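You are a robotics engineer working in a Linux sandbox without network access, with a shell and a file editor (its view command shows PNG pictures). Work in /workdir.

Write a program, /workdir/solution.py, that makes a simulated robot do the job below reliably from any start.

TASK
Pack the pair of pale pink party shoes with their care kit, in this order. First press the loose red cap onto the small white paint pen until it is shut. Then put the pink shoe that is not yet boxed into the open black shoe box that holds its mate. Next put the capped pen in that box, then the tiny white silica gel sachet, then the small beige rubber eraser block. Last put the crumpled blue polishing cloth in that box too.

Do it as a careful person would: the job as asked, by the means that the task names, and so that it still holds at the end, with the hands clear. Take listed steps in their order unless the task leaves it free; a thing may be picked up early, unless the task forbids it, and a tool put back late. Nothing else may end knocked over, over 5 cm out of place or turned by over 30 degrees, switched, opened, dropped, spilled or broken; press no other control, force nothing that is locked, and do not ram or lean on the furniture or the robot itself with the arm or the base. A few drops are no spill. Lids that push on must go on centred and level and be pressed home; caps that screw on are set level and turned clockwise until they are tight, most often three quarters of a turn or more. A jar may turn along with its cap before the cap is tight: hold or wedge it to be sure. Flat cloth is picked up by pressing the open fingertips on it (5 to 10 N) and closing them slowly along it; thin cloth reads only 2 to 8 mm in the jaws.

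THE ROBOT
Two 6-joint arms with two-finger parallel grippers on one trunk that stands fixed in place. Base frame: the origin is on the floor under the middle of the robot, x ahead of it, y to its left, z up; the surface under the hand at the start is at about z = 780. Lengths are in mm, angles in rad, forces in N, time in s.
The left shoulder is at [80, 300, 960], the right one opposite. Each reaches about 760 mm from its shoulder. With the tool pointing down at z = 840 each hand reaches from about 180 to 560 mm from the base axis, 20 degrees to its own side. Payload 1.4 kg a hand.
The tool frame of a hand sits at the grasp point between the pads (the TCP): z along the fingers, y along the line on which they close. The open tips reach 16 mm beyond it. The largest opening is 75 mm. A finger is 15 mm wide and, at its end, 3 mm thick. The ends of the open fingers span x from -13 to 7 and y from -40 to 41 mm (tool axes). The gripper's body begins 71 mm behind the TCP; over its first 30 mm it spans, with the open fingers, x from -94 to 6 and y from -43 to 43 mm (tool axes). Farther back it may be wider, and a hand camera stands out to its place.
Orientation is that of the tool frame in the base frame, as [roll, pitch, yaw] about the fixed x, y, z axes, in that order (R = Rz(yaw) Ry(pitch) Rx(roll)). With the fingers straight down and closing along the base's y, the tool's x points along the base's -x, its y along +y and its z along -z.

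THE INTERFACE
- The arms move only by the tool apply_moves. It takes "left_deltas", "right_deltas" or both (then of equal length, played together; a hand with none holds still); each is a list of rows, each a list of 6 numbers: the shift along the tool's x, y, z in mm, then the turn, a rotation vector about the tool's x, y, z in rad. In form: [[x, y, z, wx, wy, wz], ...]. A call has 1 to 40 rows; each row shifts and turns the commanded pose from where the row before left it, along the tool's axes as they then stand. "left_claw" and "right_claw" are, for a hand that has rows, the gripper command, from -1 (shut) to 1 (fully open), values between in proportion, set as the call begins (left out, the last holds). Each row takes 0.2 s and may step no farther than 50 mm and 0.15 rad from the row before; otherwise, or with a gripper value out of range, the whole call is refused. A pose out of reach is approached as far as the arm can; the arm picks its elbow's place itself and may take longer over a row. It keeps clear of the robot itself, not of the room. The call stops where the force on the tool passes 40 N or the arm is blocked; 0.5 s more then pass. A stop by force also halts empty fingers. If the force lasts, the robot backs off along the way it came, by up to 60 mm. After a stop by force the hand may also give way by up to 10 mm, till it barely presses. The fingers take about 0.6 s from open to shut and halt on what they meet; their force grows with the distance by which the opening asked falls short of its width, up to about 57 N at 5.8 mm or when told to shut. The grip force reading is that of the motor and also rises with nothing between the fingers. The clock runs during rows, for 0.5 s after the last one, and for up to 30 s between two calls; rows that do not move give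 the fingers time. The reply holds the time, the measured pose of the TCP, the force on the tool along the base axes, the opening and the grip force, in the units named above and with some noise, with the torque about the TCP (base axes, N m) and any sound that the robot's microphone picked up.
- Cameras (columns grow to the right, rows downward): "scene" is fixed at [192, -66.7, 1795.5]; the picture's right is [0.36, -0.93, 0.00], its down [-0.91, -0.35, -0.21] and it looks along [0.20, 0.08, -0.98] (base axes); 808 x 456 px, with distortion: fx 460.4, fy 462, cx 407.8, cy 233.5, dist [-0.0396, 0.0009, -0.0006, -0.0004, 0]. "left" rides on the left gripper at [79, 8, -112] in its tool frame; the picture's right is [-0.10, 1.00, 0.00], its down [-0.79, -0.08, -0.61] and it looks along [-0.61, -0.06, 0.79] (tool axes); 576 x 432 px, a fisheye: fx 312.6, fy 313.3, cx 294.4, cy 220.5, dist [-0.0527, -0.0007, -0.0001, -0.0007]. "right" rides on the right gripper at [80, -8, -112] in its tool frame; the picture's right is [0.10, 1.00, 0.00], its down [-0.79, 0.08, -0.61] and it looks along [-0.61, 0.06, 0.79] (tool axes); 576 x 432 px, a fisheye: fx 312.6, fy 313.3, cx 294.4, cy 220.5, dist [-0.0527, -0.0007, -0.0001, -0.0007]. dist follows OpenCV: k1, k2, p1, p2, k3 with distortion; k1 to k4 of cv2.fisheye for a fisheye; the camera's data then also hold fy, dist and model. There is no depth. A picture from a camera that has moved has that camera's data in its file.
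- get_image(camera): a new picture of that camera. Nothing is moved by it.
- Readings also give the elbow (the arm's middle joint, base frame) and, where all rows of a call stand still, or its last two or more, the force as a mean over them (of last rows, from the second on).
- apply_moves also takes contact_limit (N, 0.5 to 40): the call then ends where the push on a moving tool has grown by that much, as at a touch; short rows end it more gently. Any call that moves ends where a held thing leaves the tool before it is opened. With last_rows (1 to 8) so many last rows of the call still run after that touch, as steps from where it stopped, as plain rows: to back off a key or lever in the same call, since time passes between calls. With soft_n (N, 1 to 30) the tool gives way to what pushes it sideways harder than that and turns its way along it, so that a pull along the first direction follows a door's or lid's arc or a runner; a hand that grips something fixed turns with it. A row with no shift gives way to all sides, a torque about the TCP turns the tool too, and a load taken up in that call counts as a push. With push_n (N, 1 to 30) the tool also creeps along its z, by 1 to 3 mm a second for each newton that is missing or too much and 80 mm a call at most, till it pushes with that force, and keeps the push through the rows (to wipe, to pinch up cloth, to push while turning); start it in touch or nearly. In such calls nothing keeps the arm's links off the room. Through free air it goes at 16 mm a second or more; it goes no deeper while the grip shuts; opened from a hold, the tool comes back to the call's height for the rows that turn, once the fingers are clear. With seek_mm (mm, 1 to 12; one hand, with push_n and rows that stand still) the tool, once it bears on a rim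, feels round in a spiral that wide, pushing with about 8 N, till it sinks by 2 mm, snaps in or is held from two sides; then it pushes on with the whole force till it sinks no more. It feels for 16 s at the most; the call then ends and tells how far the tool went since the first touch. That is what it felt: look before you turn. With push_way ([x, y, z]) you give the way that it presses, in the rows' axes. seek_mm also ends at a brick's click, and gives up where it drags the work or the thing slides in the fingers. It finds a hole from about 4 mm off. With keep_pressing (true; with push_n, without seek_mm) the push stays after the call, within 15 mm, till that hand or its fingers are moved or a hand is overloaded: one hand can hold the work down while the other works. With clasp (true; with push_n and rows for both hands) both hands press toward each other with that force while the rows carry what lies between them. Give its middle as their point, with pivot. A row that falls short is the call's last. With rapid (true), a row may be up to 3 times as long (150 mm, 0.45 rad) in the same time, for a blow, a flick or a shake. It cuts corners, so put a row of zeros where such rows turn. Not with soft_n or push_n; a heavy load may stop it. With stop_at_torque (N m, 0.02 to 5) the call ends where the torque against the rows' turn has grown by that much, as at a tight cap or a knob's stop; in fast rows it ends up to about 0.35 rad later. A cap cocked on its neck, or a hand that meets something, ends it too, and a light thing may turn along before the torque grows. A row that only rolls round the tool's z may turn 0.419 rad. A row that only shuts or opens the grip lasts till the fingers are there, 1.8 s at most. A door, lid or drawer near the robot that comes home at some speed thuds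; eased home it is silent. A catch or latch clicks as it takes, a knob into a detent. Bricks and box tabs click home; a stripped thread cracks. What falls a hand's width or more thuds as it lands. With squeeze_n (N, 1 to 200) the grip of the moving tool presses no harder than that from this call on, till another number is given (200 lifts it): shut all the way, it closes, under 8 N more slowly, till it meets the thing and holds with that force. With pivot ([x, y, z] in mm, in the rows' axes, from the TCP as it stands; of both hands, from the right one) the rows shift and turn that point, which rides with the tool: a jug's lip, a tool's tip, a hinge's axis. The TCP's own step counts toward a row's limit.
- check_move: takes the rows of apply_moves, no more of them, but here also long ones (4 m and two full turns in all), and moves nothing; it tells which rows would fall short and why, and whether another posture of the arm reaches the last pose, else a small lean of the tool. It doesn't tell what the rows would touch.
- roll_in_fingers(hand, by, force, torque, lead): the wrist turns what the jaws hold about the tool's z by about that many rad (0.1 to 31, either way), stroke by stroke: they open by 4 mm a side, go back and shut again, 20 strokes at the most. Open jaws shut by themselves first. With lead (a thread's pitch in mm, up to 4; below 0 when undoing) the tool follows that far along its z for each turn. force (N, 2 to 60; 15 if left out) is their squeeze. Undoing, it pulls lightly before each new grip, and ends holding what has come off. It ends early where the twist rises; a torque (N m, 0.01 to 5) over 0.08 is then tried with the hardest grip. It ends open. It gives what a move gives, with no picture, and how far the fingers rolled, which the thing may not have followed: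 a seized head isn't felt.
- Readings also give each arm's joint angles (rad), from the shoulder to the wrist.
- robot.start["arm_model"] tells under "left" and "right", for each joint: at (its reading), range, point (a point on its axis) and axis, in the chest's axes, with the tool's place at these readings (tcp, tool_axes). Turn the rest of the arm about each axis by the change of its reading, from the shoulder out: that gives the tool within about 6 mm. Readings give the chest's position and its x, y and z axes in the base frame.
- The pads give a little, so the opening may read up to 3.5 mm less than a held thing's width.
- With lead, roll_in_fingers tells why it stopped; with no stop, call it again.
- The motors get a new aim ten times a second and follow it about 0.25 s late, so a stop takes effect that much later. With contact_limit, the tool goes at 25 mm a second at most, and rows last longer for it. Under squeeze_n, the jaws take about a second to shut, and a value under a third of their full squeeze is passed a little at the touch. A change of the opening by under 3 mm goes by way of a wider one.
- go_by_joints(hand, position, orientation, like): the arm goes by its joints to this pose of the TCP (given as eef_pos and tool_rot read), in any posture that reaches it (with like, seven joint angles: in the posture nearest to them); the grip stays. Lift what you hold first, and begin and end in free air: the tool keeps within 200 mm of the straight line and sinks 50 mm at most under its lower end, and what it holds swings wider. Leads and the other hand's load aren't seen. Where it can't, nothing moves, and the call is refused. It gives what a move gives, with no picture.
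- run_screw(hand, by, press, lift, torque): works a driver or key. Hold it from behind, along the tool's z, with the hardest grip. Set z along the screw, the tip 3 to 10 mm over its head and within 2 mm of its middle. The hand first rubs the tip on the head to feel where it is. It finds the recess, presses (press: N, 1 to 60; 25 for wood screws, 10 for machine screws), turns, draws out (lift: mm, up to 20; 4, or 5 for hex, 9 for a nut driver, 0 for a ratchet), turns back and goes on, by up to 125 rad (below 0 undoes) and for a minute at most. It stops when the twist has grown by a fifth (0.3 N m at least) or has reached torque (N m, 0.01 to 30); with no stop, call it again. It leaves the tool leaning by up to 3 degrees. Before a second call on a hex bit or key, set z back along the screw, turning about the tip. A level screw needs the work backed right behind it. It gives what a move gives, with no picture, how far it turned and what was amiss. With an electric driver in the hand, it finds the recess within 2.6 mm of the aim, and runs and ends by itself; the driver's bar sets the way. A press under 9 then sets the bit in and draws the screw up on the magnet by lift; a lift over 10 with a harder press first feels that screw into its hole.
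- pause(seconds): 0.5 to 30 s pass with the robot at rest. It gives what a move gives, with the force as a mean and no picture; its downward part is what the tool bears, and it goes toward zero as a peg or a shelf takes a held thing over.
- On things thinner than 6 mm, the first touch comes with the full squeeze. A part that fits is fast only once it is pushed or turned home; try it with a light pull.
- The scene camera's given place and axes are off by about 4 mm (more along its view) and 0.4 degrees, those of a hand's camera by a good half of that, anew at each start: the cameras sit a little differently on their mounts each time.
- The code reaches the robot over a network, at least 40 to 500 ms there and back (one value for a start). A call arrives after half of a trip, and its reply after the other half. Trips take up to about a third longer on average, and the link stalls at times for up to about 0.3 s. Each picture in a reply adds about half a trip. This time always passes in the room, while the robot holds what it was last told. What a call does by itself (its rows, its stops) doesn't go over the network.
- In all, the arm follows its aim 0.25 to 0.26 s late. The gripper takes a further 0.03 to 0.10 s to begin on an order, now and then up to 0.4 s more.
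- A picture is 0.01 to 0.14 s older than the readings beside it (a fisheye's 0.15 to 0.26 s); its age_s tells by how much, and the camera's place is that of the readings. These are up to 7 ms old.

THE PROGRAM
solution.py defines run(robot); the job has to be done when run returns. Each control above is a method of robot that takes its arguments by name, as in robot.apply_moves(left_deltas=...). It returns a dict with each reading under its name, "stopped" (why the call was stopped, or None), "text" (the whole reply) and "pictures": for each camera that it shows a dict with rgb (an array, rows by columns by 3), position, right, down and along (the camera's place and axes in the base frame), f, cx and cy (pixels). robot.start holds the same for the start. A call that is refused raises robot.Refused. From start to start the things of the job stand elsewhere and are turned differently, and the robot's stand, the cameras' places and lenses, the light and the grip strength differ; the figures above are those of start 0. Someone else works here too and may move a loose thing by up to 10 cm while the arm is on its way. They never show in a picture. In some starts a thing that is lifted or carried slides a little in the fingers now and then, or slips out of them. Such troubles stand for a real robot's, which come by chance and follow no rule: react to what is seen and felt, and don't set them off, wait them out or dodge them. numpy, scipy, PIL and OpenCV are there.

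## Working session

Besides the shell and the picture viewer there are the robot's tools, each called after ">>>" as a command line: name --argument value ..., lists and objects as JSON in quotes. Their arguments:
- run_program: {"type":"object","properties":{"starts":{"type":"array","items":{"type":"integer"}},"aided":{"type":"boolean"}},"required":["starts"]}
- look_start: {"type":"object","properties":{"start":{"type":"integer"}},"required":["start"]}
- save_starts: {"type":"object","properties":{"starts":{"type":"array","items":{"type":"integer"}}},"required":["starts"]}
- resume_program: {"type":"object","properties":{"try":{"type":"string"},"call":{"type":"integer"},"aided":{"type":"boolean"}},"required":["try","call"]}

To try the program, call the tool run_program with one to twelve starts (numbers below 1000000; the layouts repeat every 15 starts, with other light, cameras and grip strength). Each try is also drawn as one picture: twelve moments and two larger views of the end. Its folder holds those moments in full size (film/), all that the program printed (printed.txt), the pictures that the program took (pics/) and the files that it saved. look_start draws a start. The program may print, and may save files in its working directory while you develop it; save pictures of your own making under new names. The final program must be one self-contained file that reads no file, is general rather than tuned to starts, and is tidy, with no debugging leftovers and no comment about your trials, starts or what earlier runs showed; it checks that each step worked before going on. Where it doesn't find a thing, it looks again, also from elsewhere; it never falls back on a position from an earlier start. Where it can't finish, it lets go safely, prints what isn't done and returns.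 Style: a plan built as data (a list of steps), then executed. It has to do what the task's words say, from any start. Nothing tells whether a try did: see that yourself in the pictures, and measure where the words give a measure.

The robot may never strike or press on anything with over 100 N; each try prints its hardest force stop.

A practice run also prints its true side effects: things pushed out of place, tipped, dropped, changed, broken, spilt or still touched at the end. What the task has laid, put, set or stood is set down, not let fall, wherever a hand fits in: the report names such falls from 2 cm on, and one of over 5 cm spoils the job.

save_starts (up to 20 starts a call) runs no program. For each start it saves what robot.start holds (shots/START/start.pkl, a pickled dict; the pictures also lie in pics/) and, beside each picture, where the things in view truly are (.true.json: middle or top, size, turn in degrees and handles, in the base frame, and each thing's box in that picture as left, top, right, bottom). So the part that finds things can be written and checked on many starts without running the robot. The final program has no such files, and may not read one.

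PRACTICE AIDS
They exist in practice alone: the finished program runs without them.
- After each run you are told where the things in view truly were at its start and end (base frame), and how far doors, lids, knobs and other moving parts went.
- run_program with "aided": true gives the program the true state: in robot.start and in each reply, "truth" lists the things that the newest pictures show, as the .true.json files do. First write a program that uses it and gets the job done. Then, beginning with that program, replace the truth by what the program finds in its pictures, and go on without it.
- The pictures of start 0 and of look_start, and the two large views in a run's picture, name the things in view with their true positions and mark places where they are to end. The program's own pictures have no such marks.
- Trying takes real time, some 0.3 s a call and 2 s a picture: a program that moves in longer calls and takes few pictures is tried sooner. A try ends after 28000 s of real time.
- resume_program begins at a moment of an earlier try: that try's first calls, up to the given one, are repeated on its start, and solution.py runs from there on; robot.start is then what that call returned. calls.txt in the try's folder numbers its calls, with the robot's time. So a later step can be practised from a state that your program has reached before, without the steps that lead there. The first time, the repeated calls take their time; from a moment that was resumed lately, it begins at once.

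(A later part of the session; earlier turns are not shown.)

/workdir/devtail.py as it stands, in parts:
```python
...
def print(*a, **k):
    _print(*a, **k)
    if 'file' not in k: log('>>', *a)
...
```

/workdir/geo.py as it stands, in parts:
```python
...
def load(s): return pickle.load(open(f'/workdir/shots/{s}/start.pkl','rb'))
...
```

```bash
cd /workdir && cat src/g_cap.py src/h_job.py
```

```text
# ---------------------------------------------------------------- capping

class Capping:
    """Joins the pen in the left hand and the cap in the right one, in the air between the arms."""

    MEETING = np.array([330.0, 155.0, 912.0])
    WAY = np.array([0.0, -0.8, 0.6])  # the pen points this way
    PEN_SPIN, CAP_SPIN = np.radians([-8, -97])  # about that, so that the cameras look across each other
    PUSH, RUB, ROUNDS = 3.0, 4.0, 7  # N along the pen and across it, and rounds of rubbing, to find the neck

    def __init__(self, left, right):
        self.left, self.right = left, right
        self.nib, self.pen_way = left.load.frame.to_base([46, 0, 6.2]), left.load.frame.rotation[:, 0]
        self.mouth, self.cap_way = right.load.frame.position, right.load.frame.rotation[:, 2]
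        self.shift, self.bend = np.zeros(3), np.zeros(3)  # where the cameras see the cap, against the readings
        self.chance = np.random.default_rng(0)

    def holding(self, point, way, spin, gap):
        """The tool frame that brings a held point, and the way through it, onto the meeting line."""
        closing = turn(self.WAY * spin) @ unit(np.cross(self.WAY, UP))
        rotation = Rotation.align_vectors([self.WAY, closing], [way, [0, 1, 0]])[0].as_matrix()
        return Frame(self.MEETING + gap * self.WAY - rotation @ point, rotation)

    def lines(self):
        """The nib's tip, the pen's way, the cap's mouth and the way into it, by the readings."""
        left, right = self.left.frame, self.right.frame
        return (left.to_base(self.nib), left.rotation @ self.pen_way,
                right.to_base(self.mouth), right.rotation @ self.cap_way)

    def gauge(self, reach):
        """Measure with both hand cameras how the cap lies against the pen. False where it is out of view."""
        views = self.left.look(), self.right.look()
        nib, way, mouth, into = self.lines()
        pens = [find_nib(views[0], nib, way, 10), find_nib(views[1], nib - self.shift, way, reach)]
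        caps = [find_mouth(views[0], mouth + self.shift, into, reach), find_mouth(views[1], mouth, into, 12)]
        if caps[1] is None:
            raise Trouble("the cap is not seen in the fingers")
        if caps[0] is None:
            return False
        sides = [unit(np.cross(way, pen[0] - view.position)) for pen, view in zip(pens, views)]
        lengthwise = unit(np.cross(pens[0][0] - views[0].position, sides[0]))
        apart, bent = np.moveaxis(np.array(caps) - pens, 1, 0)
        offset = np.linalg.solve(sides + [lengthwise], np.r_[(apart * sides).sum(1), apart[0] @ lengthwise])
        bend = np.linalg.solve(sides + [way], np.r_[(bent * sides).sum(1), 0])
        self.nib = self.left.frame.inverse.to_base(pens[0][0])
        self.pen_way = pens[0][1] @ self.left.frame.rotation
        self.shift = offset - (mouth - pens[0][0])
        if offset @ way < 18:  # from farther off, too little of the cap is in the picture
            self.bend = bend - (into - pens[0][1])
        return True

    def misfit(self):
        """The gap from the nib to the mouth, the cap's sideways offset, and its turn out of line."""
        nib, way, mouth, into = self.lines()
        offset = mouth + self.shift - nib
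        return offset @ way, offset - (offset @ way) * way, np.cross(way, into + self.bend)

    def meet(self):
        """Bring the cap ever nearer to the pen, till the left camera sees it too."""
        pen = self.holding(self.nib, self.pen_way, self.PEN_SPIN, 0)
        self.left.travel(pen)
        self.left.place(pen)
        self.right.travel(self.holding(self.mouth, self.cap_way, self.CAP_SPIN, 90))
        for gap in (32, 19, 6, -7):
            self.right.move(self.holding(self.mouth, self.cap_way, self.CAP_SPIN, gap), step=10)
            if self.gauge(34):
                return
        raise Trouble("the left camera does not see the cap")

    def mended(self, gap):
        """The right hand's goal, changed by what the cap lacks to stand in line that far ahead of the nib."""
        _, way, mouth, _ = self.lines()
        now, aside, swing = self.misfit()
        return self.right.goal.turned(-swing, mouth).shifted((gap - now) * way - aside)

    def line_up(self, goal):
        """Creep up till the cap arrives in line, each time by the same way so that the joints trail alike."""
        for _ in range(6):
            back = goal.shifted(13 * self.lines()[1])
            self.right.follow(straight(self.right.goal, back, 10) + self.right.settling(back)
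                              + straight(back, goal, 3.5) + [goal])
            if not self.gauge(9):
                raise Trouble("the left camera does not see the cap")
            gap, aside, swing = self.misfit()
            if gap < 8 and np.linalg.norm(aside) < 1.3 and np.linalg.norm(swing) < 0.06:
                break
            goal = self.mended(4.5)

    def bear(self, postures, forces):
        """Let the arms, from these postures, bear against each other; the forces are those on the cap."""
        mouth = self.lines()[2]
        return drive({hand: [hand.chain.pushing(angles, hand.sign * force, mouth) for force in forces]
                      for hand, angles in postures.items()})

    def slide_on(self):
        """Put the cap over the nib and rub it to and fro till the pen's neck slips in. False where it does not."""
        way = self.lines()[1]
        self.right.move(self.right.goal.shifted(-(self.misfit()[0] + 9) * way), step=2.5)
        postures = {hand: hand.chain.solve(hand.aim) for hand in (self.left, self.right)}
        push, side = self.PUSH * way, unit(np.cross(way, UP))
        self.bear(postures, [push / 2, push])
        for _ in range(self.ROUNDS):
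            gap, aside, _ = self.misfit()
            if np.linalg.norm(aside) > 6.5:
                break
            if gap < -16:
                return True
            ends = [push]
            for _ in range(4):
                side = turn(way * (np.pi + self.chance.uniform(-0.9, 0.9))) @ side
                ends.append(push + self.RUB * side)
            self.bear(postures, np.vstack([np.linspace(*pair, 4)[1:] for pair in zip(ends, ends[1:] + [push])]))
        self.bear(postures, [push / 2, 0 * push])
        return False

    def press(self):
        """Press the two together with both arms, then ease off. True where the cap snapped home."""
        way, postures = self.lines()[1], {hand: hand.angles for hand in (self.left, self.right)}
        force, snapped = 3, False
        for harder in (16, 26):
            heard = self.bear(postures, np.outer(np.r_[np.arange(force, harder, 1.5), [harder] * 3], way))["text"]
            force, snapped = harder, "snap" in heard or "click" in heard
            if snapped:
                break
        self.bear(postures, np.outer(np.r_[np.arange(force, 0, -3), 0, 0], way))
        return snapped

    def part(self):
        """Draw the right hand back along the pen."""
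        self.right.move(self.right.frame.shifted(60 * self.lines()[1]), step=10)

    def join(self):
        """True where the pen is shut; the cap is then left on it."""
        try:
            self.meet()
            goal = self.mended(6)
            for _ in range(4):
                self.line_up(goal)
                goal = self.right.goal
                if self.slide_on() and self.press():
                    self.right.load = None
                    self.right.set_fingers(45)
                    return True
            return False
        finally:
            self.part()


# ---------------------------------------------------------------- the job

class Job:
    """What is known of the table, and what the hands can do on it."""

    TABLE_MIDDLE = np.array([500.0, 0.0])

    def __init__(self, robot):
        self.robot = robot
        readings = dict(robot.start)
        self.left, self.right = self.hands = Hand(robot, "left", readings), Hand(robot, "right", readings)
        self.loose = [OPEN_PEN, CAP, LOOSE_SHOE, GEL_SACHET, RUBBER, BLUE_CLOTH]
        self.places = {}  # of the loose things, as last seen
        self.box, self.scene, self.first_scene = None, None, None
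        self.shoes = []  # in the box, as poses in its frame
        self.laid = []  # all else that a hand would meet in the box: (frame in the box's, solid)
        self.let_go = set()  # things that left the fingers over the box

    # ---- looking

    def park(self, hand):
        """Take the hand out of the way and out of the scene camera's view."""
        rest = Frame(np.array([280, 400 * hand.sign, 1010.0]), pointing_down(0.4 * hand.sign))
        if np.linalg.norm(hand.goal.position - rest.position) > 30:
            hand.travel(rest, hand.load.thing.carry if hand.load else Hand.CRUISE)

    def in_box(self, points, margin=0.0):
        return (abs(self.box.from_base(points)[..., :2]) < BOX_INNER + margin).all(-1)

    def search(self, view, thing):
        """Where a thing lies on the table outside the box, in a picture."""
        reach = 800 if thing is BLUE_CLOTH else 620

        def allowed(points):
            radii = [np.linalg.norm((points - hand.shoulder)[..., :2], axis=-1) for hand in self.hands]
            free = (np.minimum(*radii) < reach) & ~self.in_box(points, 10)
            if thing in self.let_go:  # it can only have come out to where the table looks different
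                free &= ~self.in_box(view.cast(points, BOX_RIM), 6)
                free &= self.scene.sample(self.scene.changed_from(self.first_scene), points) > 0.5
            return free

        return thing.shape.search(view, self.TABLE_MIDDLE, 440, allowed)

    def boxed_shoes(self):
        yaws = self.box.yaw + np.radians([end + turn_ for end in (0, 180) for turn_ in range(-16, 17, 8)])
        lanes = (self.box.to_base([0, side * 38, 0])[:2] for side in (1, -1))
        found = [BOXED_SHOE.search(self.scene, lane, 20, yaws=yaws) for lane in lanes]
        found = sorted((pose for pose in found if pose), key=lambda pose: -pose.score)
        if len(found) == 2 and found[0].distance(found[1]) < 45:
            found.pop()
        return [Pose(*self.box.from_base(pose.frame.position)[:2], pose.yaw - self.box.yaw) for pose in found]

    def survey(self):
        """Park the hands and see with the scene camera where everything is."""
        for hand in self.hands:
            self.park(hand)
        self.scene = View(self.robot.get_image(camera="scene")["pictures"]["scene"])
        box = BOX.search(self.scene, self.TABLE_MIDDLE, 300)
        if box is None:
            raise Trouble("the shoe box is not seen")
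        self.box, self.first_scene = box, self.first_scene or self.scene
        if self.let_go <= {LOOSE_SHOE}:  # later the shoes are partly covered
            shoes = self.boxed_shoes()
            if len(shoes) == 2 or not self.let_go:
                self.shoes = shoes
        held = [hand.load.thing for hand in self.hands if hand.holds()]
        self.places = {thing: self.search(self.scene, thing) for thing in self.loose if thing not in held}

    def lookout(self, hand, height=955, ahead=-55, aside=165):
        """A frame beside the box from which the hand sees its rim and the table."""
        return hand.overhead(Frame(self.box.to_base([ahead, aside * hand.sign, 0]), DOWN), height)

    def sight_box(self, hand):
        """Calibrate the hand on the box's rim."""
        height = hand.load.thing.carry if hand.load else 955
        for ahead, aside in ((-55, 165), (-100, 110)):
            frame = self.lookout(hand, height, ahead, aside)
            hand.travel(frame, height)
            if hand.calibrate(self.box):
                return
        raise Trouble(f"the {hand.side} hand does not see the box where it was")

    def locate(self, thing):
        """Where a loose thing lies. What the scene camera misses, the hands look for."""
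        for hand, (ahead, aside) in product(self.hands, ((-55, 165), (-130, 260), (40, 260))):
            if self.places.get(thing) is None and not hand.load:
                hand.travel(self.lookout(hand, 1000, ahead, aside), opening=75)
                self.places[thing] = self.search(hand.look(), thing)
                self.park(hand)
        if self.places.get(thing) is None:
            raise Trouble(f"the {thing.name} is not found")
        return self.places[thing]

    def terrain(self, without=None):
        boxed = [(Frame(at_height(pose.xy, BOX_FLOOR + 3 - TABLE), yawed(pose.yaw)), SHOE_SOLID) for pose in self.shoes]
        solids = [(self.box.frame @ frame, solid) for frame, solid in boxed + self.laid]
        solids += [(pose.frame, thing.solid) for thing, pose in self.places.items() if pose and thing is not without]
        return Terrain(self.scene, self.box, solids)

    # ---- handling

    def pick(self, hand, thing):
        pose = self.locate(thing)
        grip = self.terrain(thing).choose_grip(hand, thing, pose)
        if hand.doubt is Hand.FIRST_DOUBT:
            self.sight_box(hand)
        for height in thing.looks:
            grasp = thing.grasp(pose, grip)
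            back = grip.back * unit(at_height(grasp.rotation[:, 0], 0))
            hover = hand.overhead(grasp.shifted(back), grasp.position[2] + height)
            if height == thing.looks[0]:
                hand.travel(hover, opening=75)
            hand.place(hover)
            pose = thing.shape.confirm(hand.look(), pose)
            if pose is None:
                raise Trouble(f"the {thing.name} is not where it was seen")
        grasp = thing.grasp(pose, grip)
        if grip.back:
            hand.move(hand.overhead(grasp, hover.position[2]))
        hand.place(grasp.shifted(10 * UP if thing.press else 0), 0.8, opening=grip.opening)
        if thing.press:
            hand.move(grasp.shifted(-thing.press * UP), step=5)
        if hand.frame.position[2] > grasp.position[2] + 9 + thing.press:
            raise Trouble(f"the fingers met something above the {thing.name}")
        held = hand.frame.inverse @ pose.frame
        hand.set_fingers(0, 8, squeeze_n=20)
        hand.set_fingers(0, 2, squeeze_n=200)
        hand.load = Load(thing, grip, held.shifted([0, -held.to_base(thing.spot)[1], 0]), grasp)
        self.places[thing] = None
        self.check_load(hand, thing)
        hand.move(hand.overhead(grasp, grasp.position[2] + 35), step=10)
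        self.check_load(hand, thing)

    @staticmethod
    def check_load(hand, thing):
        if not hand.holds():
            raise Trouble(f"the {thing.name} is not in the fingers, which read {hand.width} mm")

    def release(self, hand):
        """Open the fingers just enough, and draw them straight up."""
        thing, hand.load = hand.load.thing, None
        if self.in_box(hand.frame.position):
            self.let_go.add(thing)
        hand.set_fingers(hand.width + (35 if thing is BLUE_CLOTH else 10), 5)
        hand.move(hand.overhead(hand.goal, hand.frame.position[2] + 45), step=8)

    def put_back(self, hand):
        """Set the load down where it was taken."""
        thing, grasp = hand.load.thing, hand.load.taken_at
        hand.travel(grasp.shifted(20 * UP), thing.carry)
        hand.move(grasp.shifted(-3 * UP), step=5)
        self.release(hand)

    def recover(self):
        """After trouble: free the fingers, rise, and make sure of the commanded frames."""
        for hand in self.hands:
            had = hand.load
            if had and not hand.holds() and self.in_box(hand.frame.position):
                self.let_go.add(had.thing)
            if not hand.load:
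                hand.set_fingers(hand.width + 12)
        for hand in reversed(self.hands):
            hand.move(hand.overhead(hand.goal, hand.load.thing.carry if hand.load else Hand.CRUISE), step=15)
            self.park(hand)
            if hand.adrift:
                hand.anchor()

    # ---- the steps

    def cap_pen(self, thing):
        if not self.right.load:
            self.pick(self.right, CAP)
            self.right.travel(Frame(Capping.MEETING + [0, -230, 90], pointing_down(0.9, 25)))
        if not self.left.load:
            self.pick(self.left, OPEN_PEN)
        if not Capping(self.left, self.right).join():
            raise Trouble("the cap did not go on")
        self.loose = [thing] + [other for other in self.loose if other not in (OPEN_PEN, CAP)]
        self.park(self.right)
        self.put_back(self.left)

    def is_capped(self, thing):
        return thing in self.loose

    def take(self, thing):
        """The hand that holds the thing, having picked it up if need be."""
        for hand in self.hands:
            if hand.load and hand.load.thing is thing:
                return hand
            if hand.load:
                self.put_back(hand)
                self.survey()
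        pose = self.locate(thing)
        hand = min(self.hands, key=lambda hand: np.linalg.norm(pose.xy - hand.shoulder[:2]))
        self.pick(hand, thing)
        return hand

    def pack_shoe(self, thing):
        if len(self.shoes) != 1:
            raise Trouble("the shoe in the box is not seen")
        hand, mate = self.take(thing), self.shoes[0]
        side, facing = -np.sign(mate.y), 1 if hand.load.grip.turn == 0 else -1
        alongside = facing * np.cos(mate.yaw) > 0
        lane = (mate.y + side * (38 + BOX_INNER[1])) / 2 - (0 if alongside else 6 * side)
        resting = Pose(-4 * facing, lane, np.pi if facing < 0 else 0)
        goal = (self.box.frame @ Frame(at_height(resting.xy, BOX_FLOOR - TABLE), yawed(resting.yaw))
                @ hand.load.frame.inverse)
        # The wide front of the shoe passes the rim turned toward the middle of the box.
        inward = goal.turned(-side * facing * np.radians(4 if alongside else 1) * UP, goal.position)
        self.sight_box(hand)
        hand.travel(hand.overhead(inward, thing.carry), thing.carry)
        hand.calibrate(self.box)
        hand.place(inward.shifted(105 * UP))
        self.check_load(hand, thing)
        for frame, height in ((inward, 80), (inward, 60), (inward, 40), (goal, 20), (goal, 0)):
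            hand.move(frame.shifted(height * UP), step=7)
            if hand.frame.position[2] > goal.position[2] + max(height + 6, 28):
                raise Trouble("the shoe caught on its way into the box")
        self.check_load(hand, thing)
        self.shoes.append(resting)
        self.release(hand)

    def is_shoe_boxed(self, thing):
        return self.is_boxed(thing) and len(self.shoes) == 2

    def pack(self, thing):
        hand = self.take(thing)
        self.sight_box(hand)
        for leeway in (12, 16, 22):
            goal = self.terrain().choose_spot(hand, self.box)
            hand.travel(hand.overhead(goal, thing.carry), thing.carry)
            hand.calibrate(self.box)
            hand.place(hand.overhead(goal, max(BOX_RIM + 45, goal.position[2] + 20)))
            hand.place(goal.shifted(18 * UP), 0.7)
            self.check_load(hand, thing)
            hand.touch_down(goal)
            # Whether the thing stays or the hand was held up, the place is taken.
            self.laid.append((self.box.frame.inverse @ hand.frame @ hand.load.frame, thing.solid))
            if hand.frame.position[2] < goal.position[2] + leeway:
                return self.release(hand)
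        raise Trouble(f"the {thing.name} met something high in the box")

    def is_boxed(self, thing):
        """Whether the thing was let go over the box and is nowhere on the table."""
        if self.places.get(thing) is not None:
            self.let_go.discard(thing)
        return thing in self.let_go


@dataclass(frozen=True)
class Step:
    words: str
    action: object
    check: object
    thing: Thing


PLAN = [
    Step("press the cap onto the pen", Job.cap_pen, Job.is_capped, SHUT_PEN),
    Step("put the shoe into the box", Job.pack_shoe, Job.is_shoe_boxed, LOOSE_SHOE),
    Step("put the pen into the box", Job.pack, Job.is_boxed, SHUT_PEN),
    Step("put the sachet into the box", Job.pack, Job.is_boxed, GEL_SACHET),
    Step("put the eraser into the box", Job.pack, Job.is_boxed, RUBBER),
    Step("put the cloth into the box", Job.pack, Job.is_boxed, BLUE_CLOTH),
]
TRIES = 5


def carry_out(job, step):
    """Try a step until the survey after it shows it done."""
    troubled = job.box is None
    for _ in range(2 * TRIES):
        try:
            if troubled:
                job.recover()
            else:
                step.action(job, step.thing)
            job.survey()
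            troubled = False
            if step.check(job, step.thing):
                return True
        except Trouble as trouble:
            print(f"{step.words}: {trouble}")
            troubled = True
    return False


def run(robot):
    job = Job(robot)
    for number, step in enumerate(PLAN):
        if not carry_out(job, step):
            for hand in job.hands:
                with contextlib.suppress(Trouble):
                    if hand.load:
                        job.put_back(hand)
                    job.park(hand)
            print("Not done:", "; ".join(step.words for step in PLAN[number:]))
            return
        print("Done:", step.words)
```

```bash
cd /workdir && cat off.py mock.py lg.sh sm.py boxes.py mont.py dbg.py; ls runs | tail -40
```

```text
"""offline helpers: load a checkpoint of a run"""
import pickle, lib; from lib import *; from mont import mont; from geo import loadpic
np.set_printoptions(precision=1,suppress=True,linewidth=200)
def ck(run,n):
    objs={}; named={k:v for k,v in vars(lib).items() if isinstance(v,(Thing,Shape))}|{'FD':Hand.FIRST_DOUBT}
    class U(pickle.Unpickler):
        def find_class(s,m,n): return getattr(lib,n) if hasattr(lib,n) and 'numpy' not in m else super().find_class(m,n)
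        def persistent_load(s,p):
            if p=='robot': return None
            if isinstance(p,str): return named[p]
            if p[0]=='view': return View(p[1])
            o=objs.setdefault(p[2],object.__new__(getattr(lib,p[1])))
            if p[3] is not None: vars(o).update(p[3])
            return o
    return U(open(f'runs/{run}/ck{n:03d}.pkl','rb')).load()
def options(job,hand,thing):
    s=job.terrain(thing); pose=job.places[thing]; maps=(s.widened(4),s.widened(12))
    for grip in thing.grips:
        grasp=thing.grasp(pose,grip); ok=hand.reaches(grasp),hand.reaches(grasp.shifted(thing.looks[-1]*UP))
        if not any(ok): continue
        p=grasp.to_base(hand_points(grip.opening)); c,z=s.cells(p),p[:,2]
        print(grip.turn,grip.lean,ok,'cost',grip.cost,'sunk',np.array([max((h[c]-z).max(),0) for h in maps]),'risk %.1f'%(s.clutter.ravel()[c]*np.maximum(s.CLUTTER_TOP-z,0)).mean())
    return s
import lib, sys, time
from lib import *; from geo import load
np.set_printoptions(precision=1,suppress=True,linewidth=200)
class Mock:
    class Refused(Exception): pass
    def __init__(s,n):
        s.start=load(n); s.ch={k:Chain(s.start,k) for k in('left','right')}; s.t=0; s.calls=0; s.pics=0
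        s.fr={k:Frame(np.array(s.start[k+'_eef_pos']),Rotation.from_euler('xyz',s.start[k+'_tool_rot']).as_matrix()) for k in s.ch}; s.w={'left':75,'right':75}; s.next=0
    def reply(s):
        r=dict(stopped=None,text='heard: snap',pictures=s.start['pictures']); s.calls+=1
        for k,f in s.fr.items():
            q=s.ch[k].solve(f); q=np.zeros(6) if q is None else q
            r[k+'_eef_pos']=f.position; r[k+'_tool_rot']=Rotation.from_matrix(f.rotation).as_euler('xyz'); r[k+'_joint angles']=np.insert(q,2,0); r[k+'_gripper_width']=s.w[k]
        return r
    def apply_moves(s,**a):
        for k in s.ch:
            rows=a.get(k+'_deltas',[]); assert len(rows)<=40
            for r in rows:
                r=np.array(r); assert np.linalg.norm(r[:3])<=50 and np.linalg.norm(r[3:])<=.15,r
                s.fr[k]=s.fr[k]@Frame(r[:3],turn(r[3:]))
                if s.ch[k].solve(s.fr[k]) is None: print('   unreachable',k,s.fr[k].position)
            if k+'_claw' in a: s.w[k]=s.next if a[k+'_claw']==-1 else (a[k+'_claw']+1)*37.5
        s.t+=.7+.2*max(len(a.get(k+'_deltas',[])) for k in s.ch); return s.reply()
    def pause(s,seconds): s.t+=seconds; return s.reply()
    def get_image(s,camera): s.pics+=1; s.t+=.4; return s.reply()
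    def go_by_joints(s,**a): return s.reply()
def ang(R):
    e=Rotation.from_matrix(R@DOWN.T).as_euler('ZYX',degrees=True); return e*[1,-1,1]
Shape.confirm=lambda s,v,p:p; BluePatch.confirm=staticmethod(lambda v,p:p)
def cal(s,b): s.doubt=Hand.LATER_DOUBT; s.robot.pics+=1; return True
Hand.calibrate=cal
def jn(s):
    s.left.travel(s.holding(s.nib,s.pen_way,s.PEN_SPIN,0)); s.right.travel(s.holding(s.mouth,s.cap_way,s.CAP_SPIN,90)); s.right.move(s.holding(s.mouth,s.cap_way,s.CAP_SPIN,-20))
    for h in(s.left,s.right):
        if not h.reaches(h.goal): print('   CAPPING unreachable',h.side,h.angles)
    s.right.load=None; s.part(); return True
Capping.join=jn
Hand.touch_down=lambda s,g:s.move(g)
cg=Terrain.choose_grip
def cg2(s,h,t,p):
    g=cg(s,h,t,p); h.robot.next=np.mean(g.width); f=t.grasp(p,g); print('  grip',t.name,h.side,f.position,ang(f.rotation),'w',g.width); return g
Terrain.choose_grip=cg2
cs=Terrain.choose_spot
def cs2(s,h,b):
    t=time.time(); f=cs(s,h,b); print('       spot',b.from_base(f.position),ang(f.rotation),'%.1fs'%(time.time()-t)); return f
Terrain.choose_spot=cs2
sv=Job.survey
def sv2(s):
    sv(s)
    if SHUT_PEN in s.loose: s.places[SHUT_PEN]=Job.search(s,s.scene,OPEN_PEN)
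    for t in s.let_go: s.places[t]=None
Job.survey=sv2
rl=Job.release
def rl2(s,h):
    if h.load.thing is LOOSE_SHOE:
        f=h.frame@h.load.frame; s.mockshoe=Pose(*f.position[:2],np.arctan2(*f.rotation[1::-1,0])); print('       shoe',s.box.from_base(f.position),np.degrees(s.mockshoe.yaw).round())
    rl(s,h)
Job.release=rl2
lib.print=lambda *a:None if a[0]=='Done:' else print(*a)
for n in map(int,sys.argv[1:]):
    print('start',n); m=Mock(n); t=time.time(); run(m); print('  time %.0f calls %d pics %d cpu %.0f'%(m.t,m.calls,m.pics,time.time()-t))
#!/bin/bash
# lg.sh run from to [grep -v pattern]
awk -v a=$2 -v b=$3 '$1+0>=a && $1+0<=b' runs/$1/log.txt | grep -v "${4:-set_fingers}" | sed -e 's/  */ /g' -e 's/\[ /[/g' -e 's/ \]/]/g' -e 's/Grip(turn=/G(/' -e 's/, cost=.*//' | cut -c1-${5:-170}
import sys,re
for r in sys.argv[1:]:
    L=[re.sub(r' +',' ',l).replace('[ ','[').replace(' ]',']').strip() for l in open(f'runs/{r}/log.txt')]
    print('==',r); T={}; spot=''; pend=None; last=''
    for l in L:
        w=l.split(' ')
        if len(w)<3: continue
        if w[2]=='T': T[w[3]]=l.split('[')[1].split(']')[0]
        elif w[2]=='choose_spot': spot=l.split('choose_spot')[1]
        elif w[2]=='move': last=l.split('move')[1].split('] [')[0]+']'
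        elif w[2]=='release':
            k='pen' if 'pen' in l else w[3]; pend=(k,f'{w[0]} {k}{spot} |{last} | {T.get(k)}'); spot=''
        elif w[2]=='survey' and pend: print(pend[1],'->',T.get(pend[0])); pend=None
        elif w[2]=='>>' and w[3]!='Done:' or (w[2]=='!!' and 'snap' not in l and 'stops so' not in l): print('   ',l[:200])
import sys,glob; from geo import *; from mont import mont
def crop(f,x=411,y=-57,res=.9,z=825):
    c=loadpic(f[:-4]); return ortho(c,x-165,x+175,y-115,y+115,z,res)[...,::-1].copy()
if __name__=='__main__':
    ims=[]; n=int(sys.argv[1])
    for r in sys.argv[2:]:
        s=int(r.split('start')[1])%15; x=461 if s==2 else 411; y=-7 if s in(0,5,9) else -57
        fs=sorted(glob.glob(f'runs/{r}/pics/*_scene.png'))[-n:]
        for f in fs:
            im=crop(f,x,y); cv2.putText(im,r[4:]+' '+f.split('/')[-1][:3],(3,14),0,.5,(0,255,255),1); ims.append(im)
    mont(ims,min(len(ims),6) if n==1 else n)
import cv2,numpy as np,sys
def mont(files,cols=2,sc=1.0,out='/workdir/view/a.png'):
    ims=[cv2.imread(f) if isinstance(f,str) else f for f in files]
    h=max(i.shape[0] for i in ims); w=max(i.shape[1] for i in ims)
    ims=[cv2.copyMakeBorder(i,0,h-i.shape[0],0,w-i.shape[1],cv2.BORDER_CONSTANT) for i in ims]
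    while len(ims)%cols: ims.append(np.zeros_like(ims[0]))
    m=np.vstack([np.hstack(ims[k:k+cols]) for k in range(0,len(ims),cols)])
    cv2.imwrite(out,cv2.resize(m,None,fx=sc,fy=sc,interpolation=cv2.INTER_CUBIC if sc>1 else cv2.INTER_AREA))
if __name__=='__main__': mont(sys.argv[3:],int(sys.argv[1]),float(sys.argv[2]))
from lib import *; from geo import loadpic; from mont import mont
np.set_printoptions(precision=2,suppress=True,linewidth=200)
CAM={'left':np.array([79,8,-112.]),'right':np.array([80,-8,-112.])}
AX={'left':np.array([[-.1,1,0],[-.79,-.08,-.61],[-.61,-.06,.79]]),'right':np.array([[.1,1,0],[-.79,.08,-.61],[-.61,.06,.79]])}
def handpose(c,side):
    A=np.array([c['right'],c['down'],c['along']]); R=Rotation.from_matrix(A.T@AX[side]).as_matrix(); return c['position']-R@CAM[side],R
def hview(path,w=75):
    c=loadpic(path)
    if path.endswith('scene'): return View(c)
    p,R=handpose(c,path.split('_')[-1]); v=View(c,[P@R.T+p for P in hand_parts(w)]); v.tcp,v.R=p,R; return v
def show(v,shape=None,pose=None,bg=None,txt=''):
    im=np.clip(v.rgb[...,::-1]*(.55+.45*v.clear[...,None])*1.15,0,255).astype(np.uint8) if bg is None else cv2.cvtColor((bg*255).astype(np.uint8),cv2.COLOR_GRAY2BGR)
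    im=np.ascontiguousarray(im)
    if pose is not None:
        for c,w,P in shape.parts:
            for x,y in v.pixels(pose.to_base(P)):
                if 0<=x<im.shape[1]-1 and 0<=y<im.shape[0]-1: im[int(y+.5),int(x+.5)]=(0,255,0) if w>0 else (0,0,255)
        txt+=' %.2f (%.0f,%.0f) %.0f'%(pose.score,pose.x,pose.y,np.degrees(pose.yaw))
    cv2.putText(im,txt,(4,im.shape[0]-8),0,.55,(0,255,255),2); return im
002_start1
003_start1
006_start1
007_start1
008_start1
009_start1
010_start1
011_start1
012_start0
013_start0
013_start1
014_start0
014_start1
014_start2
015_start0
015_start1
016_start0
016_start1
016_start2
016_start3
017_start2
017_start4
017_start5
017_start6
017_start7
018_start2
019_start2
020_start10
020_start11
020_start12
020_start13
020_start14
020_start15
020_start16
020_start17
020_start18
020_start21
020_start8
020_start9
```

```bash
cd /workdir && python3 sm.py 020_start12 020_start13 020_start16 020_start21 020_start11 | cut -c1-220 | head -90
```

```text
== 020_start12
65 pen | l [345.6 129.5 797.8] lag [2.6 -3. 4.8] | 344 133 789 -88 90 -> 344 133 789 -88 90
    83 164.3 >> put the shoe into the box: the shoe caught on its way into the box
    96 189.4 >> put the shoe into the box: the shoe caught on its way into the box
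    109 214.5 >> put the shoe into the box: the shoe caught on its way into the box
    114 223.9 >> FAILED: put the shoe into the box
116 shoe | r [298.7 -204.4 844.] lag [-3. 0.3 7.] | 359 -207 858 -96 14 -> 376 -201 834 -90 0
140 pen [24.3 27.8 27.2] [-45.4 14. -0.] | l [440.2 -35.1 805.] lag [2.8 -5.4 18.8] | 440 -32 793 -136 90 -> 442 -30 793 168 87
162 sachet [72.9 34. 26.1] [-90.2 26. 0.] | l [486.2 -22.8 808.6] lag [0.3 -0.5 11.6] | 487 -30 791 -2 12 -> 488 -23 790 -12 12
185 eraser [-24.3 46.3 37.8] [-90.2 14. 0.] | l [389.2 -9. 819.] lag [0.2 -1.3 16.2] | 391 -10 806 88 2 -> 390 -13 806 93 3
208 cloth [69.5 13. 43.2] [94.6 32. 0.] | r [483.9 -46.4 805.3] lag [2.2 -0.2 9.] | 492 -16 799 0 0 -> 499 -14 800 0 0
== 020_start13
62 pen | l [336.8 133.3 797.6] lag [1.3 -2. 4.6] | 343 138 789 -88 90 -> 343 138 789 -88 90
    81 167.6 >> put the shoe into the box: the shoe caught on its way into the box
    94 193.0 >> put the shoe into the box: the shoe caught on its way into the box
    108 219.8 >> put the shoe into the box: the shoe caught on its way into the box
    113 229.6 >> FAILED: put the shoe into the box
115 shoe | r [276. -224.6 842.3] lag [-1.4 0.8 5.3] | 341 -207 865 -86 18 -> 361 -198 834 -77 0
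139 pen [6.1 21.6 25.] [-16.4 14. -0.] | l [414.5 -44.8 802.1] lag [4.1 -4.9 18.1] | 424 -40 792 -107 91 -> 423 -36 792 -107 88
161 sachet [91.1 9.3 27.9] [-16.4 26. -0.] | l [498.1 -58.9 808.7] lag [3.1 -4.1 9.8] | 505 -50 791 -107 11 -> 505 -52 791 -104 5
184 eraser [-72.9 34. 35.4] [-106.4 22. 0.] | l [335.8 -31.3 813.7] lag [3.8 -6.3 13.2] | 354 -19 808 -107 2 -> 349 -26 803 -103 22
208 cloth [69.5 13. 39.4] [-10.3 20. 0.] | r [477.4 -46.9 802.6] lag [3.7 4.3 10.2] | 507 -59 796 0 0 -> 508 -65 801 0 0
== 020_start16
58 pen | l [345.5 137.5 796.8] lag [1. -0.7 3.8] | 346 140 787 93 90 -> 346 140 787 93 90
    72 149.0 !! apply_moves stopped in row 11 (right hand): the held thing left the tool; the commanded pose is now the measured one ['stopped in row 11 (right hand): the held thing left the tool; the com
    72 149.0 >> put the shoe into the box: a move was stopped: stopped in row 11 (right hand): the held thing left the tool; the commanded pose is now the measured one
    97 203.5 >> put the shoe into the box: the shoe is not found
    120 250.7 >> put the shoe into the box: the shoe is not found
    125 255.7 >> FAILED: put the shoe into the box
157 pen [91.1 27.8 33.3] [-60.2 26. 0.] | l [507.8 -31.4 803.4] lag [3.8 -1.9 11.1] | 503 -28 801 76 81 -> 503 -31 793 15 93
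182 sachet [97.1 52.5 37.2] [-90.3 14. 15.] | l [515.9 -7.1 800.6] lag [7.7 -3.2 10.4] | 519 -10 789 -177 16 -> 522 -9 787 -177 3
204 eraser [97.1 21.6 43.9] [44.7 26. -15.] | l [511.2 -34.8 833.4] lag [3.7 -0.2 18.5] | 515 -35 824 41 19 -> 515 -25 802 44 16
227 cloth [-39.3 -13. 79.6] [-10. 25. -15.] | r [379.8 -49.2 854.6] lag [9.4 17.4 22.] | 397 -54 841 0 0 -> 384 -73 837 0 0
== 020_start21
    47 86.7 >> press the cap onto the pen: the pen's nib is not seen
    65 121.6 >> press the cap onto the pen: the pen's nib is not seen
    86 158.0 >> press the cap onto the pen: the pen's nib is not seen
    86 158.0 >> FAILED: press the cap onto the pen
88 pen | l [345.3 123.3 853.3] lag [6.5 -5.9 59.5] | 349 132 850 -84 91 -> 351 132 786 -88 90
95 cap | r [311.1 121.8 818.1] lag [2.2 1.2 8.1] | 313 123 802 -90 1 -> 304 104 788 -20 90
117 shoe | r [489.7 -35.4 852.2] lag [-0.9 -0.1 9.] | 403 -29 849 86 4 -> 414 -66 844 87 8
    133 267.1 >> put the pen into the box: the capped pen is not in the fingers, which read 0.0 mm
    151 306.7 >> put the pen into the box: the capped pen is not in the fingers, which read 0.0 mm
    169 346.3 >> put the pen into the box: the capped pen is not in the fingers, which read 0.0 mm
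    175 357.1 >> FAILED: put the pen into the box
    184 378.4 >> put the sachet into the box: the sachet is not in the fingers, which read 0.0 mm
    199 412.7 >> put the sachet into the box: the sachet is not in the fingers, which read 0.0 mm
    214 446.9 >> put the sachet into the box: the sachet is not in the fingers, which read 0.0 mm
    220 459.5 >> FAILED: put the sachet into the box
    227 475.2 >> put the eraser into the box: the fingers met something above the eraser
    242 505.5 >> put the eraser into the box: the eraser is not in the fingers, which read 0.0 mm
    257 535.4 >> put the eraser into the box: the eraser is not in the fingers, which read 0.0 mm
    263 546.2 >> FAILED: put the eraser into the box
282 cloth [-21.2 13. 65.9] [-3.8 32. 0.] | r [405.2 -107. 823.] lag [2.2 2. 4.2] | 426 -116 821 0 0 -> 423 -117 821 0 0
== 020_start11
55 pen | l [350.2 141.2 798.] lag [2.2 -1.6 5.] | 343 137 789 -92 89 -> 343 137 789 -92 89
77 shoe | r [490. -19.3 856.] lag [-2.7 -0.4 12.3] | 403 -21 846 86 9 -> 404 -24 845 87 5
101 pen [-6.1 21.6 55.9] [-89.6 14. 0.] | l [412.8 -32.6 829.] lag [2.1 -3.1 14.2] | 408 -35 820 178 90 -> 404 -39 816 129 84
123 sachet [-91.1 52.5 60.2] [-14.6 14. 0.] | l [327.9 0.6 844.6] lag [1.4 -2.8 13.3] | 325 -6 831 75 0 -> 325 -3 809 61 50
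    132 295.6 >> put the eraser into the box: the eraser is not where it was seen
    143 320.8 >> put the eraser into the box: the eraser is not where it was seen
    154 346.5 >> put the eraser into the box: the eraser is not where it was seen
    160 358.5 >> FAILED: put the eraser into the box
178 cloth [-9.1 13. 63.4] [79.9 37. 0.] | r [413.9 -35.6 837.1] lag [5.8 2.5 14.7] | 397 -15 834 0 0 -> 394 -15 834 0 0
```

```bash
cd /workdir && for s in 8 9 10 12 13 14 15 16 17 18 21; do echo "== $s"; awk '/choose_grip shoe/{p=1} p{print} /release shoe|caught|shoe is not in/{if(p){n++; if(n>=1) exit}}' runs/020_start$s/log.txt | grep -E "T shoe|calibrate|T mate|release|>>" | sed -e 's/  */ /g' -e 's/\[ /[/g' | cut -c1-140 | tail -9; done
```

```text
== 8
 94 195.1 calibrate r False [478.2 -34. 980. ] [1.8 0.3 0.2] [-3.1 -0.1 -0.1]
 95 198.0 T shoe [400 -20 936 86 8] 
 96 199.6 T shoe [399 -21 909 86 8] 
 97 201.0 T shoe [400 -20 890 86 8] 
 98 202.4 T shoe [400 -20 874 86 8] 
 99 203.8 T shoe [400 -20 859 86 8] 
 100 205.3 T shoe [400 -19 848 86 7] 
 100 205.3 T mate [403 -98 838 -98 0] 
 100 205.3 release shoe [414.6 -24. 793.2]
== 9
 94 187.7 calibrate r True [480.8 10.7 975.2] [2.1 -10.4 -8.9] [3.7 1.4 -2.8]
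 95 190.4 T shoe [405 26 943 90 4] 
 96 192.0 T shoe [406 27 911 90 5] 
 97 193.4 T shoe [407 27 890 90 4] 
 98 194.8 T shoe [406 27 873 90 4] 
 99 196.2 T shoe [405 27 859 89 4] 
 100 197.6 T shoe [405 28 846 89 4] 
 100 197.6 T mate [403 -48 838 -97 0] 
 100 197.6 release shoe [414.8 30.4 782.4]
== 10
 69 147.0 T shoe [398 -21 975 -94 3] 
 70 147.0 calibrate r True [330.3 -17. 983.2] [-3.9 -6.3 0.8] [2.1 -1.5 1.9]
 71 150.0 T shoe [398 -14 934 -94 3] 
 72 151.6 T shoe [398 -14 913 -94 3] 
 73 153.1 T shoe [398 -14 895 -94 3] 
 74 154.6 T shoe [398 -14 876 -94 3] 
 75 156.0 T shoe [400 -15 856 -90 2] 
 76 157.5 T shoe [404 -15 848 -90 3] 
 76 157.5 release shoe [408.7 -18.1 793.8]
== 12
 76 152.6 T shoe [356 -217 863 -98 3] 
 77 155.4 T shoe [412 -217 968 -88 10] 
 78 155.4 calibrate r True [350. -220.9 980.9] [1.9 -1.5 -0.9] [1.7 0.7 -2.2]
 79 158.5 T shoe [395 -16 977 -92 3] 
 80 158.5 calibrate r True [331.2 -14.6 981.9] [4. -7.1 -2.6] [3.1 0.6 -1.6]
 81 161.3 T shoe [395 -13 936 -92 3] 
 82 162.9 T shoe [397 -11 915 -92 3] 
 83 164.3 T shoe [392 -11 913 -91 7] 
 83 164.3 >> put the shoe into the box: the shoe caught on its way into the box
== 13
 74 156.9 T shoe [412 -215 969 -87 10] 
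 75 156.9 calibrate r True [342.9 -224.2 979.2] [-4.9 -6.8 -1.1] [2.8 -1.3 -2.2]
 76 160.1 T shoe [397 -21 975 -92 4] 
 77 160.1 calibrate r True [326.7 -22.3 974.6] [-3. -14.4 -6.5] [4.3 -1.5 -1.3]
 78 163.0 T shoe [395 -13 939 -91 3] 
 79 164.7 T shoe [394 -14 916 -91 3] 
 80 166.1 T shoe [394 -12 911 -91 6] 
 81 167.6 T shoe [389 -12 907 -90 12] 
 81 167.6 >> put the shoe into the box: the shoe caught on its way into the box
== 14
 69 160.6 T shoe [401 -22 976 -97 6] 
 70 160.6 calibrate r True [330.2 -20. 979.5] [0.2 -8.3 -1.5] [1.3 -0.8 -0.8]
 71 163.8 T shoe [401 -18 937 -97 6] 
 72 165.6 T shoe [401 -18 913 -97 6] 
 73 167.1 T shoe [400 -19 896 -97 7] 
 74 168.7 T shoe [401 -17 881 -97 7] 
 75 170.2 T shoe [402 -17 861 -94 6] 
 76 171.8 T shoe [404 -17 848 -93 7] 
 76 171.8 release shoe [405.1 -24.2 789.1]
== 15
 80 179.6 T shoe [378 11 971 86 7] 
 81 179.6 calibrate r True [467.3 8.5 980.1] [2.3 0.1 0.3] [-0.1 -1.5 -0.4]
 82 183.2 T shoe [402 30 931 86 8] 
 83 184.9 T shoe [400 29 902 86 9] 
 84 186.5 T shoe [401 29 884 86 9] 
 85 188.0 T shoe [400 29 866 86 8] 
 86 189.6 T shoe [399 29 853 85 8] 
 87 191.1 T shoe [401 31 844 86 8] 
 87 191.1 release shoe [419.3 32.4 787.7]
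== 16
 208 441.7 >> Done: put the eraser into the box
 218 465.6 calibrate r True [326.4 -233. 1027.6] [-1.3 5.2 -0. ] [-3. -2.6 -1.7]
 220 469.0 calibrate r False [343.7 -86.7 1031.3] [-1.3 5.2 -0. ] [-3. -2.6 -1.7]
 227 482.4 release cloth [379.2 -51.1 841.3]
 228 484.0 T shoe [385 -54 863 -57 47] 
 228 484.0 T mate [385 -113 838 -97 0] 
 229 486.5 T shoe [378 -61 863 -56 47] 
 229 486.5 T mate [381 -119 838 -96 0] 
 231 491.3 >> Done: put the cloth into the box
== 17
 66 138.9 T shoe [453 -26 976 -98 6] 
 67 138.9 calibrate r True [394.8 -7.8 981.6] [17.1 1.5 -0.9] [2.8 -0.9 -3. ]
 68 141.7 T shoe [452 -23 932 -98 5] 
 69 143.3 T shoe [453 -23 906 -98 5] 
 70 144.7 T shoe [452 -23 889 -98 5] 
 71 146.0 T shoe [453 -22 874 -98 6] 
 72 147.4 T shoe [455 -18 860 -94 6] 
 73 148.8 T shoe [456 -19 844 -94 6] 
 73 148.8 release shoe [469.6 -10.1 787.6]
== 18
 100 232.3 calibrate r False [481.8 -33.8 981.4] [3.6 -6.6 0.2] [-1.6 -0.4 0.9]
 101 235.8 T shoe [401 -24 932 88 9] 
 102 237.6 T shoe [402 -24 908 88 9] 
 103 239.3 T shoe [403 -23 889 88 9] 
 104 241.0 T shoe [403 -23 873 88 8] 
 105 242.6 T shoe [402 -24 857 87 8] 
 106 244.3 T shoe [402 -23 847 87 7] 
 106 244.3 T mate [403 -99 838 -96 0] 
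 106 244.3 release shoe [413.8 -26.8 792.5]
== 21
 111 219.9 calibrate r False [488.6 -36.9 981.3] [6.3 -9.9 -0.4] [1.9 -0.3 -1.7]
 112 222.6 T shoe [404 -30 933 87 4] 
 113 224.2 T shoe [403 -30 910 87 4] 
 114 225.6 T shoe [403 -29 894 87 4] 
 115 226.9 T shoe [403 -29 878 87 4] 
 115 226.9 T mate [402 -98 838 -94 0] 
 116 228.3 T shoe [403 -29 861 86 4] 
 117 229.7 T shoe [403 -29 849 86 4] 
 117 229.7 release shoe [416.6 -30.4 792.2]
```

```bash
cd /workdir && python3 boxes.py 1 020_start8 020_start9 020_start10 020_start14 020_start15 020_start17 020_start18 020_start11 020_start21 && python3 - <<'E'
import json,glob
f=sorted(glob.glob('/workdir/shots/1/pics/*scene*.true.json'))
print(f)
for t in json.load(open(f[0])) if isinstance(json.load(open(f[0])),list) else json.load(open(f[0])).values(): print(t)
E
```

```text
['/workdir/shots/1/pics/000_scene.true.json']
0.0
[{'name': 'paint pen', 'centre': [345.0, 138.0, 786.0], 'size': [12.0, 12.0, 91.0], 'yaw': -88.0, 'tilt': 90, 'foot_top_z': [779.0, 793.0], 'box': [341, 222, 351, 260]}, {'name': 'right party shoe', 'centre': [365.0, -221.0, 834.0], 'size': [76.0, 247.0, 108.0], 'yaw': -103.0, 'tilt': 0, 'foot_top_z': [780.0, 888.0], 'box': [470, 218, 519, 316]}, {'name': 'open shoe box', 'top': [411.0, -57.0, 783.0], 'size': [166.0, 279.0], 'yaw': -92.0}, {'name': 'silica gel sachet', 'centre': [495.0, 233.0, 781.0], 'size': [23.0, 46.0, 3.0], 'yaw': -103.0, 'tilt': 0, 'foot_top_z': [780.0, 783.0], 'box': [314, 164, 330, 183]}, {'name': 'crepe eraser', 'centre': [462.0, 158.0, 788.0], 'size': [56.0, 40.0, 16.0], 'yaw': -18.0, 'tilt': 0, 'foot_top_z': [780.0, 796.0], 'box': [336, 178, 361, 206]}, {'name': 'polishing cloth', 'centre': [700.0, -207.0, 788.0], 'corners': [[763.0, -201.0, 799.0], [702.0, -128.0, 803.0], [617.0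, -239.0, 781.0], [664.0, -252.0, 791.0]], 'top_z': 810.0, 'own_corners': [[702.0, -128.0, 803.0], [617.0, -239.0, 781.0], [664.0, -252.0, 791.0], [763.0, -201.0, 799.0]], 'lies_open': 0.94, 'box': [485, 106, 530, 167]}, {'name': 'shoe brush', 'centre': [372.0, -378.0, 796.0], 'size': [239.0, 42.0, 33.0], 'yaw': 20.0, 'tilt': 0, 'foot_top_z': [780.0, 813.0], 'box': [547, 256, 576, 329]}, {'name': 'hollow toe form', 'centre': [417.0, -233.0, 801.0], 'size': [67.0, 82.0, 32.0], 'yaw': -103.0, 'tilt': 1, 'foot_top_z': [785.0, 818.0], 'box': [486, 246, 513, 266]}, {'name': 'ankle strap', 'centre': [295.0, -227.0, 841.0], 'corners': [[364.0, -226.0, 798.0], [247.0, -198.0, 890.0], [247.0, -212.0, 883.0], [359.0, -229.0, 799.0]], 'top_z': 891.0, 'box': [484, 266, 501, 316]}, {'name': 'pink right shoe ankle chain', 'centre': [328.0, -181.0, 827.0], 'moves': 'turns', 'axis': [0.8, -0.17, -0.57], 'pivot': [292.0, -173.0, 859.0], 'now': 0.0, 'shut_open': [-70.0, 70.0], 'box': [473, 259, 483, 291]}, {'name': 'foam half insole', 'centre': [503.0, -296.0, 784.0], 'corners': [[565.0, -286.0, 784.0], [442.0, -267.0, 784.0], [442.0, -316.0, 784.0], [562.0, -327.0, 784.0]], 'top_z': 784.0, 'own_corners': [[454.0, -263.0, 784.0], [434.0, -300.0, 784.0], [555.0, -331.0, 784.0], [569.0, -293.0, 784.0]], 'lies_open': 1.0, 'box': [518, 189, 554, 245]}, {'name': 'worn insole', 'centre': [398.0, -413.0, 790.0], 'corners': [[496.0, -399.0, 789.0], [494.0, -385.0, 786.0], [296.0, -408.0, 793.0], [298.0, -439.0, 790.0]], 'top_z': 795.0, 'own_corners': [[316.0, -395.0, 793.0], [298.0, -439.0, 790.0], [489.0, -403.0, 791.0], [494.0, -385.0, 786.0]], 'lies_open': 1.0, 'box': [565, 263, 578, 316]}, {'name': 'short end of the ankle strap', 'centre': [270.0, -186.0, 866.0], 'corners': [[294.0, -191.0, 839.0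], [254.0, -185.0, 892.0], [250.0, -189.0, 890.0], [294.0, -191.0, 839.0]], 'top_z': 892.0, 'box': [476, 291, 482, 312]}, {'name': 'suede brush', 'centre': [464.0, -436.0, 790.0], 'size': [132.0, 40.0, 20.0], 'yaw': 16.0, 'tilt': 0, 'foot_top_z': [780.0, 800.0]}, {'name': 'pink left shoe ankle chain', 'centre': [355.0, -119.0, 831.0], 'moves': 'turns', 'axis': [0.81, -0.12, -0.57], 'pivot': [319.0, -114.0, 863.0], 'now': 0.0, 'shut_open': [-70.0, 70.0], 'box': [449, 243, 460, 273]}, {'name': 'ankle strap', 'centre': [336.0, -109.0, 847.0], 'corners': [[403.0, -100.0, 801.0], [284.0, -85.0, 894.0], [286.0, -99.0, 887.0], [398.0, -104.0, 803.0]], 'top_z': 895.0, 'box': [434, 238, 454, 286]}]
```

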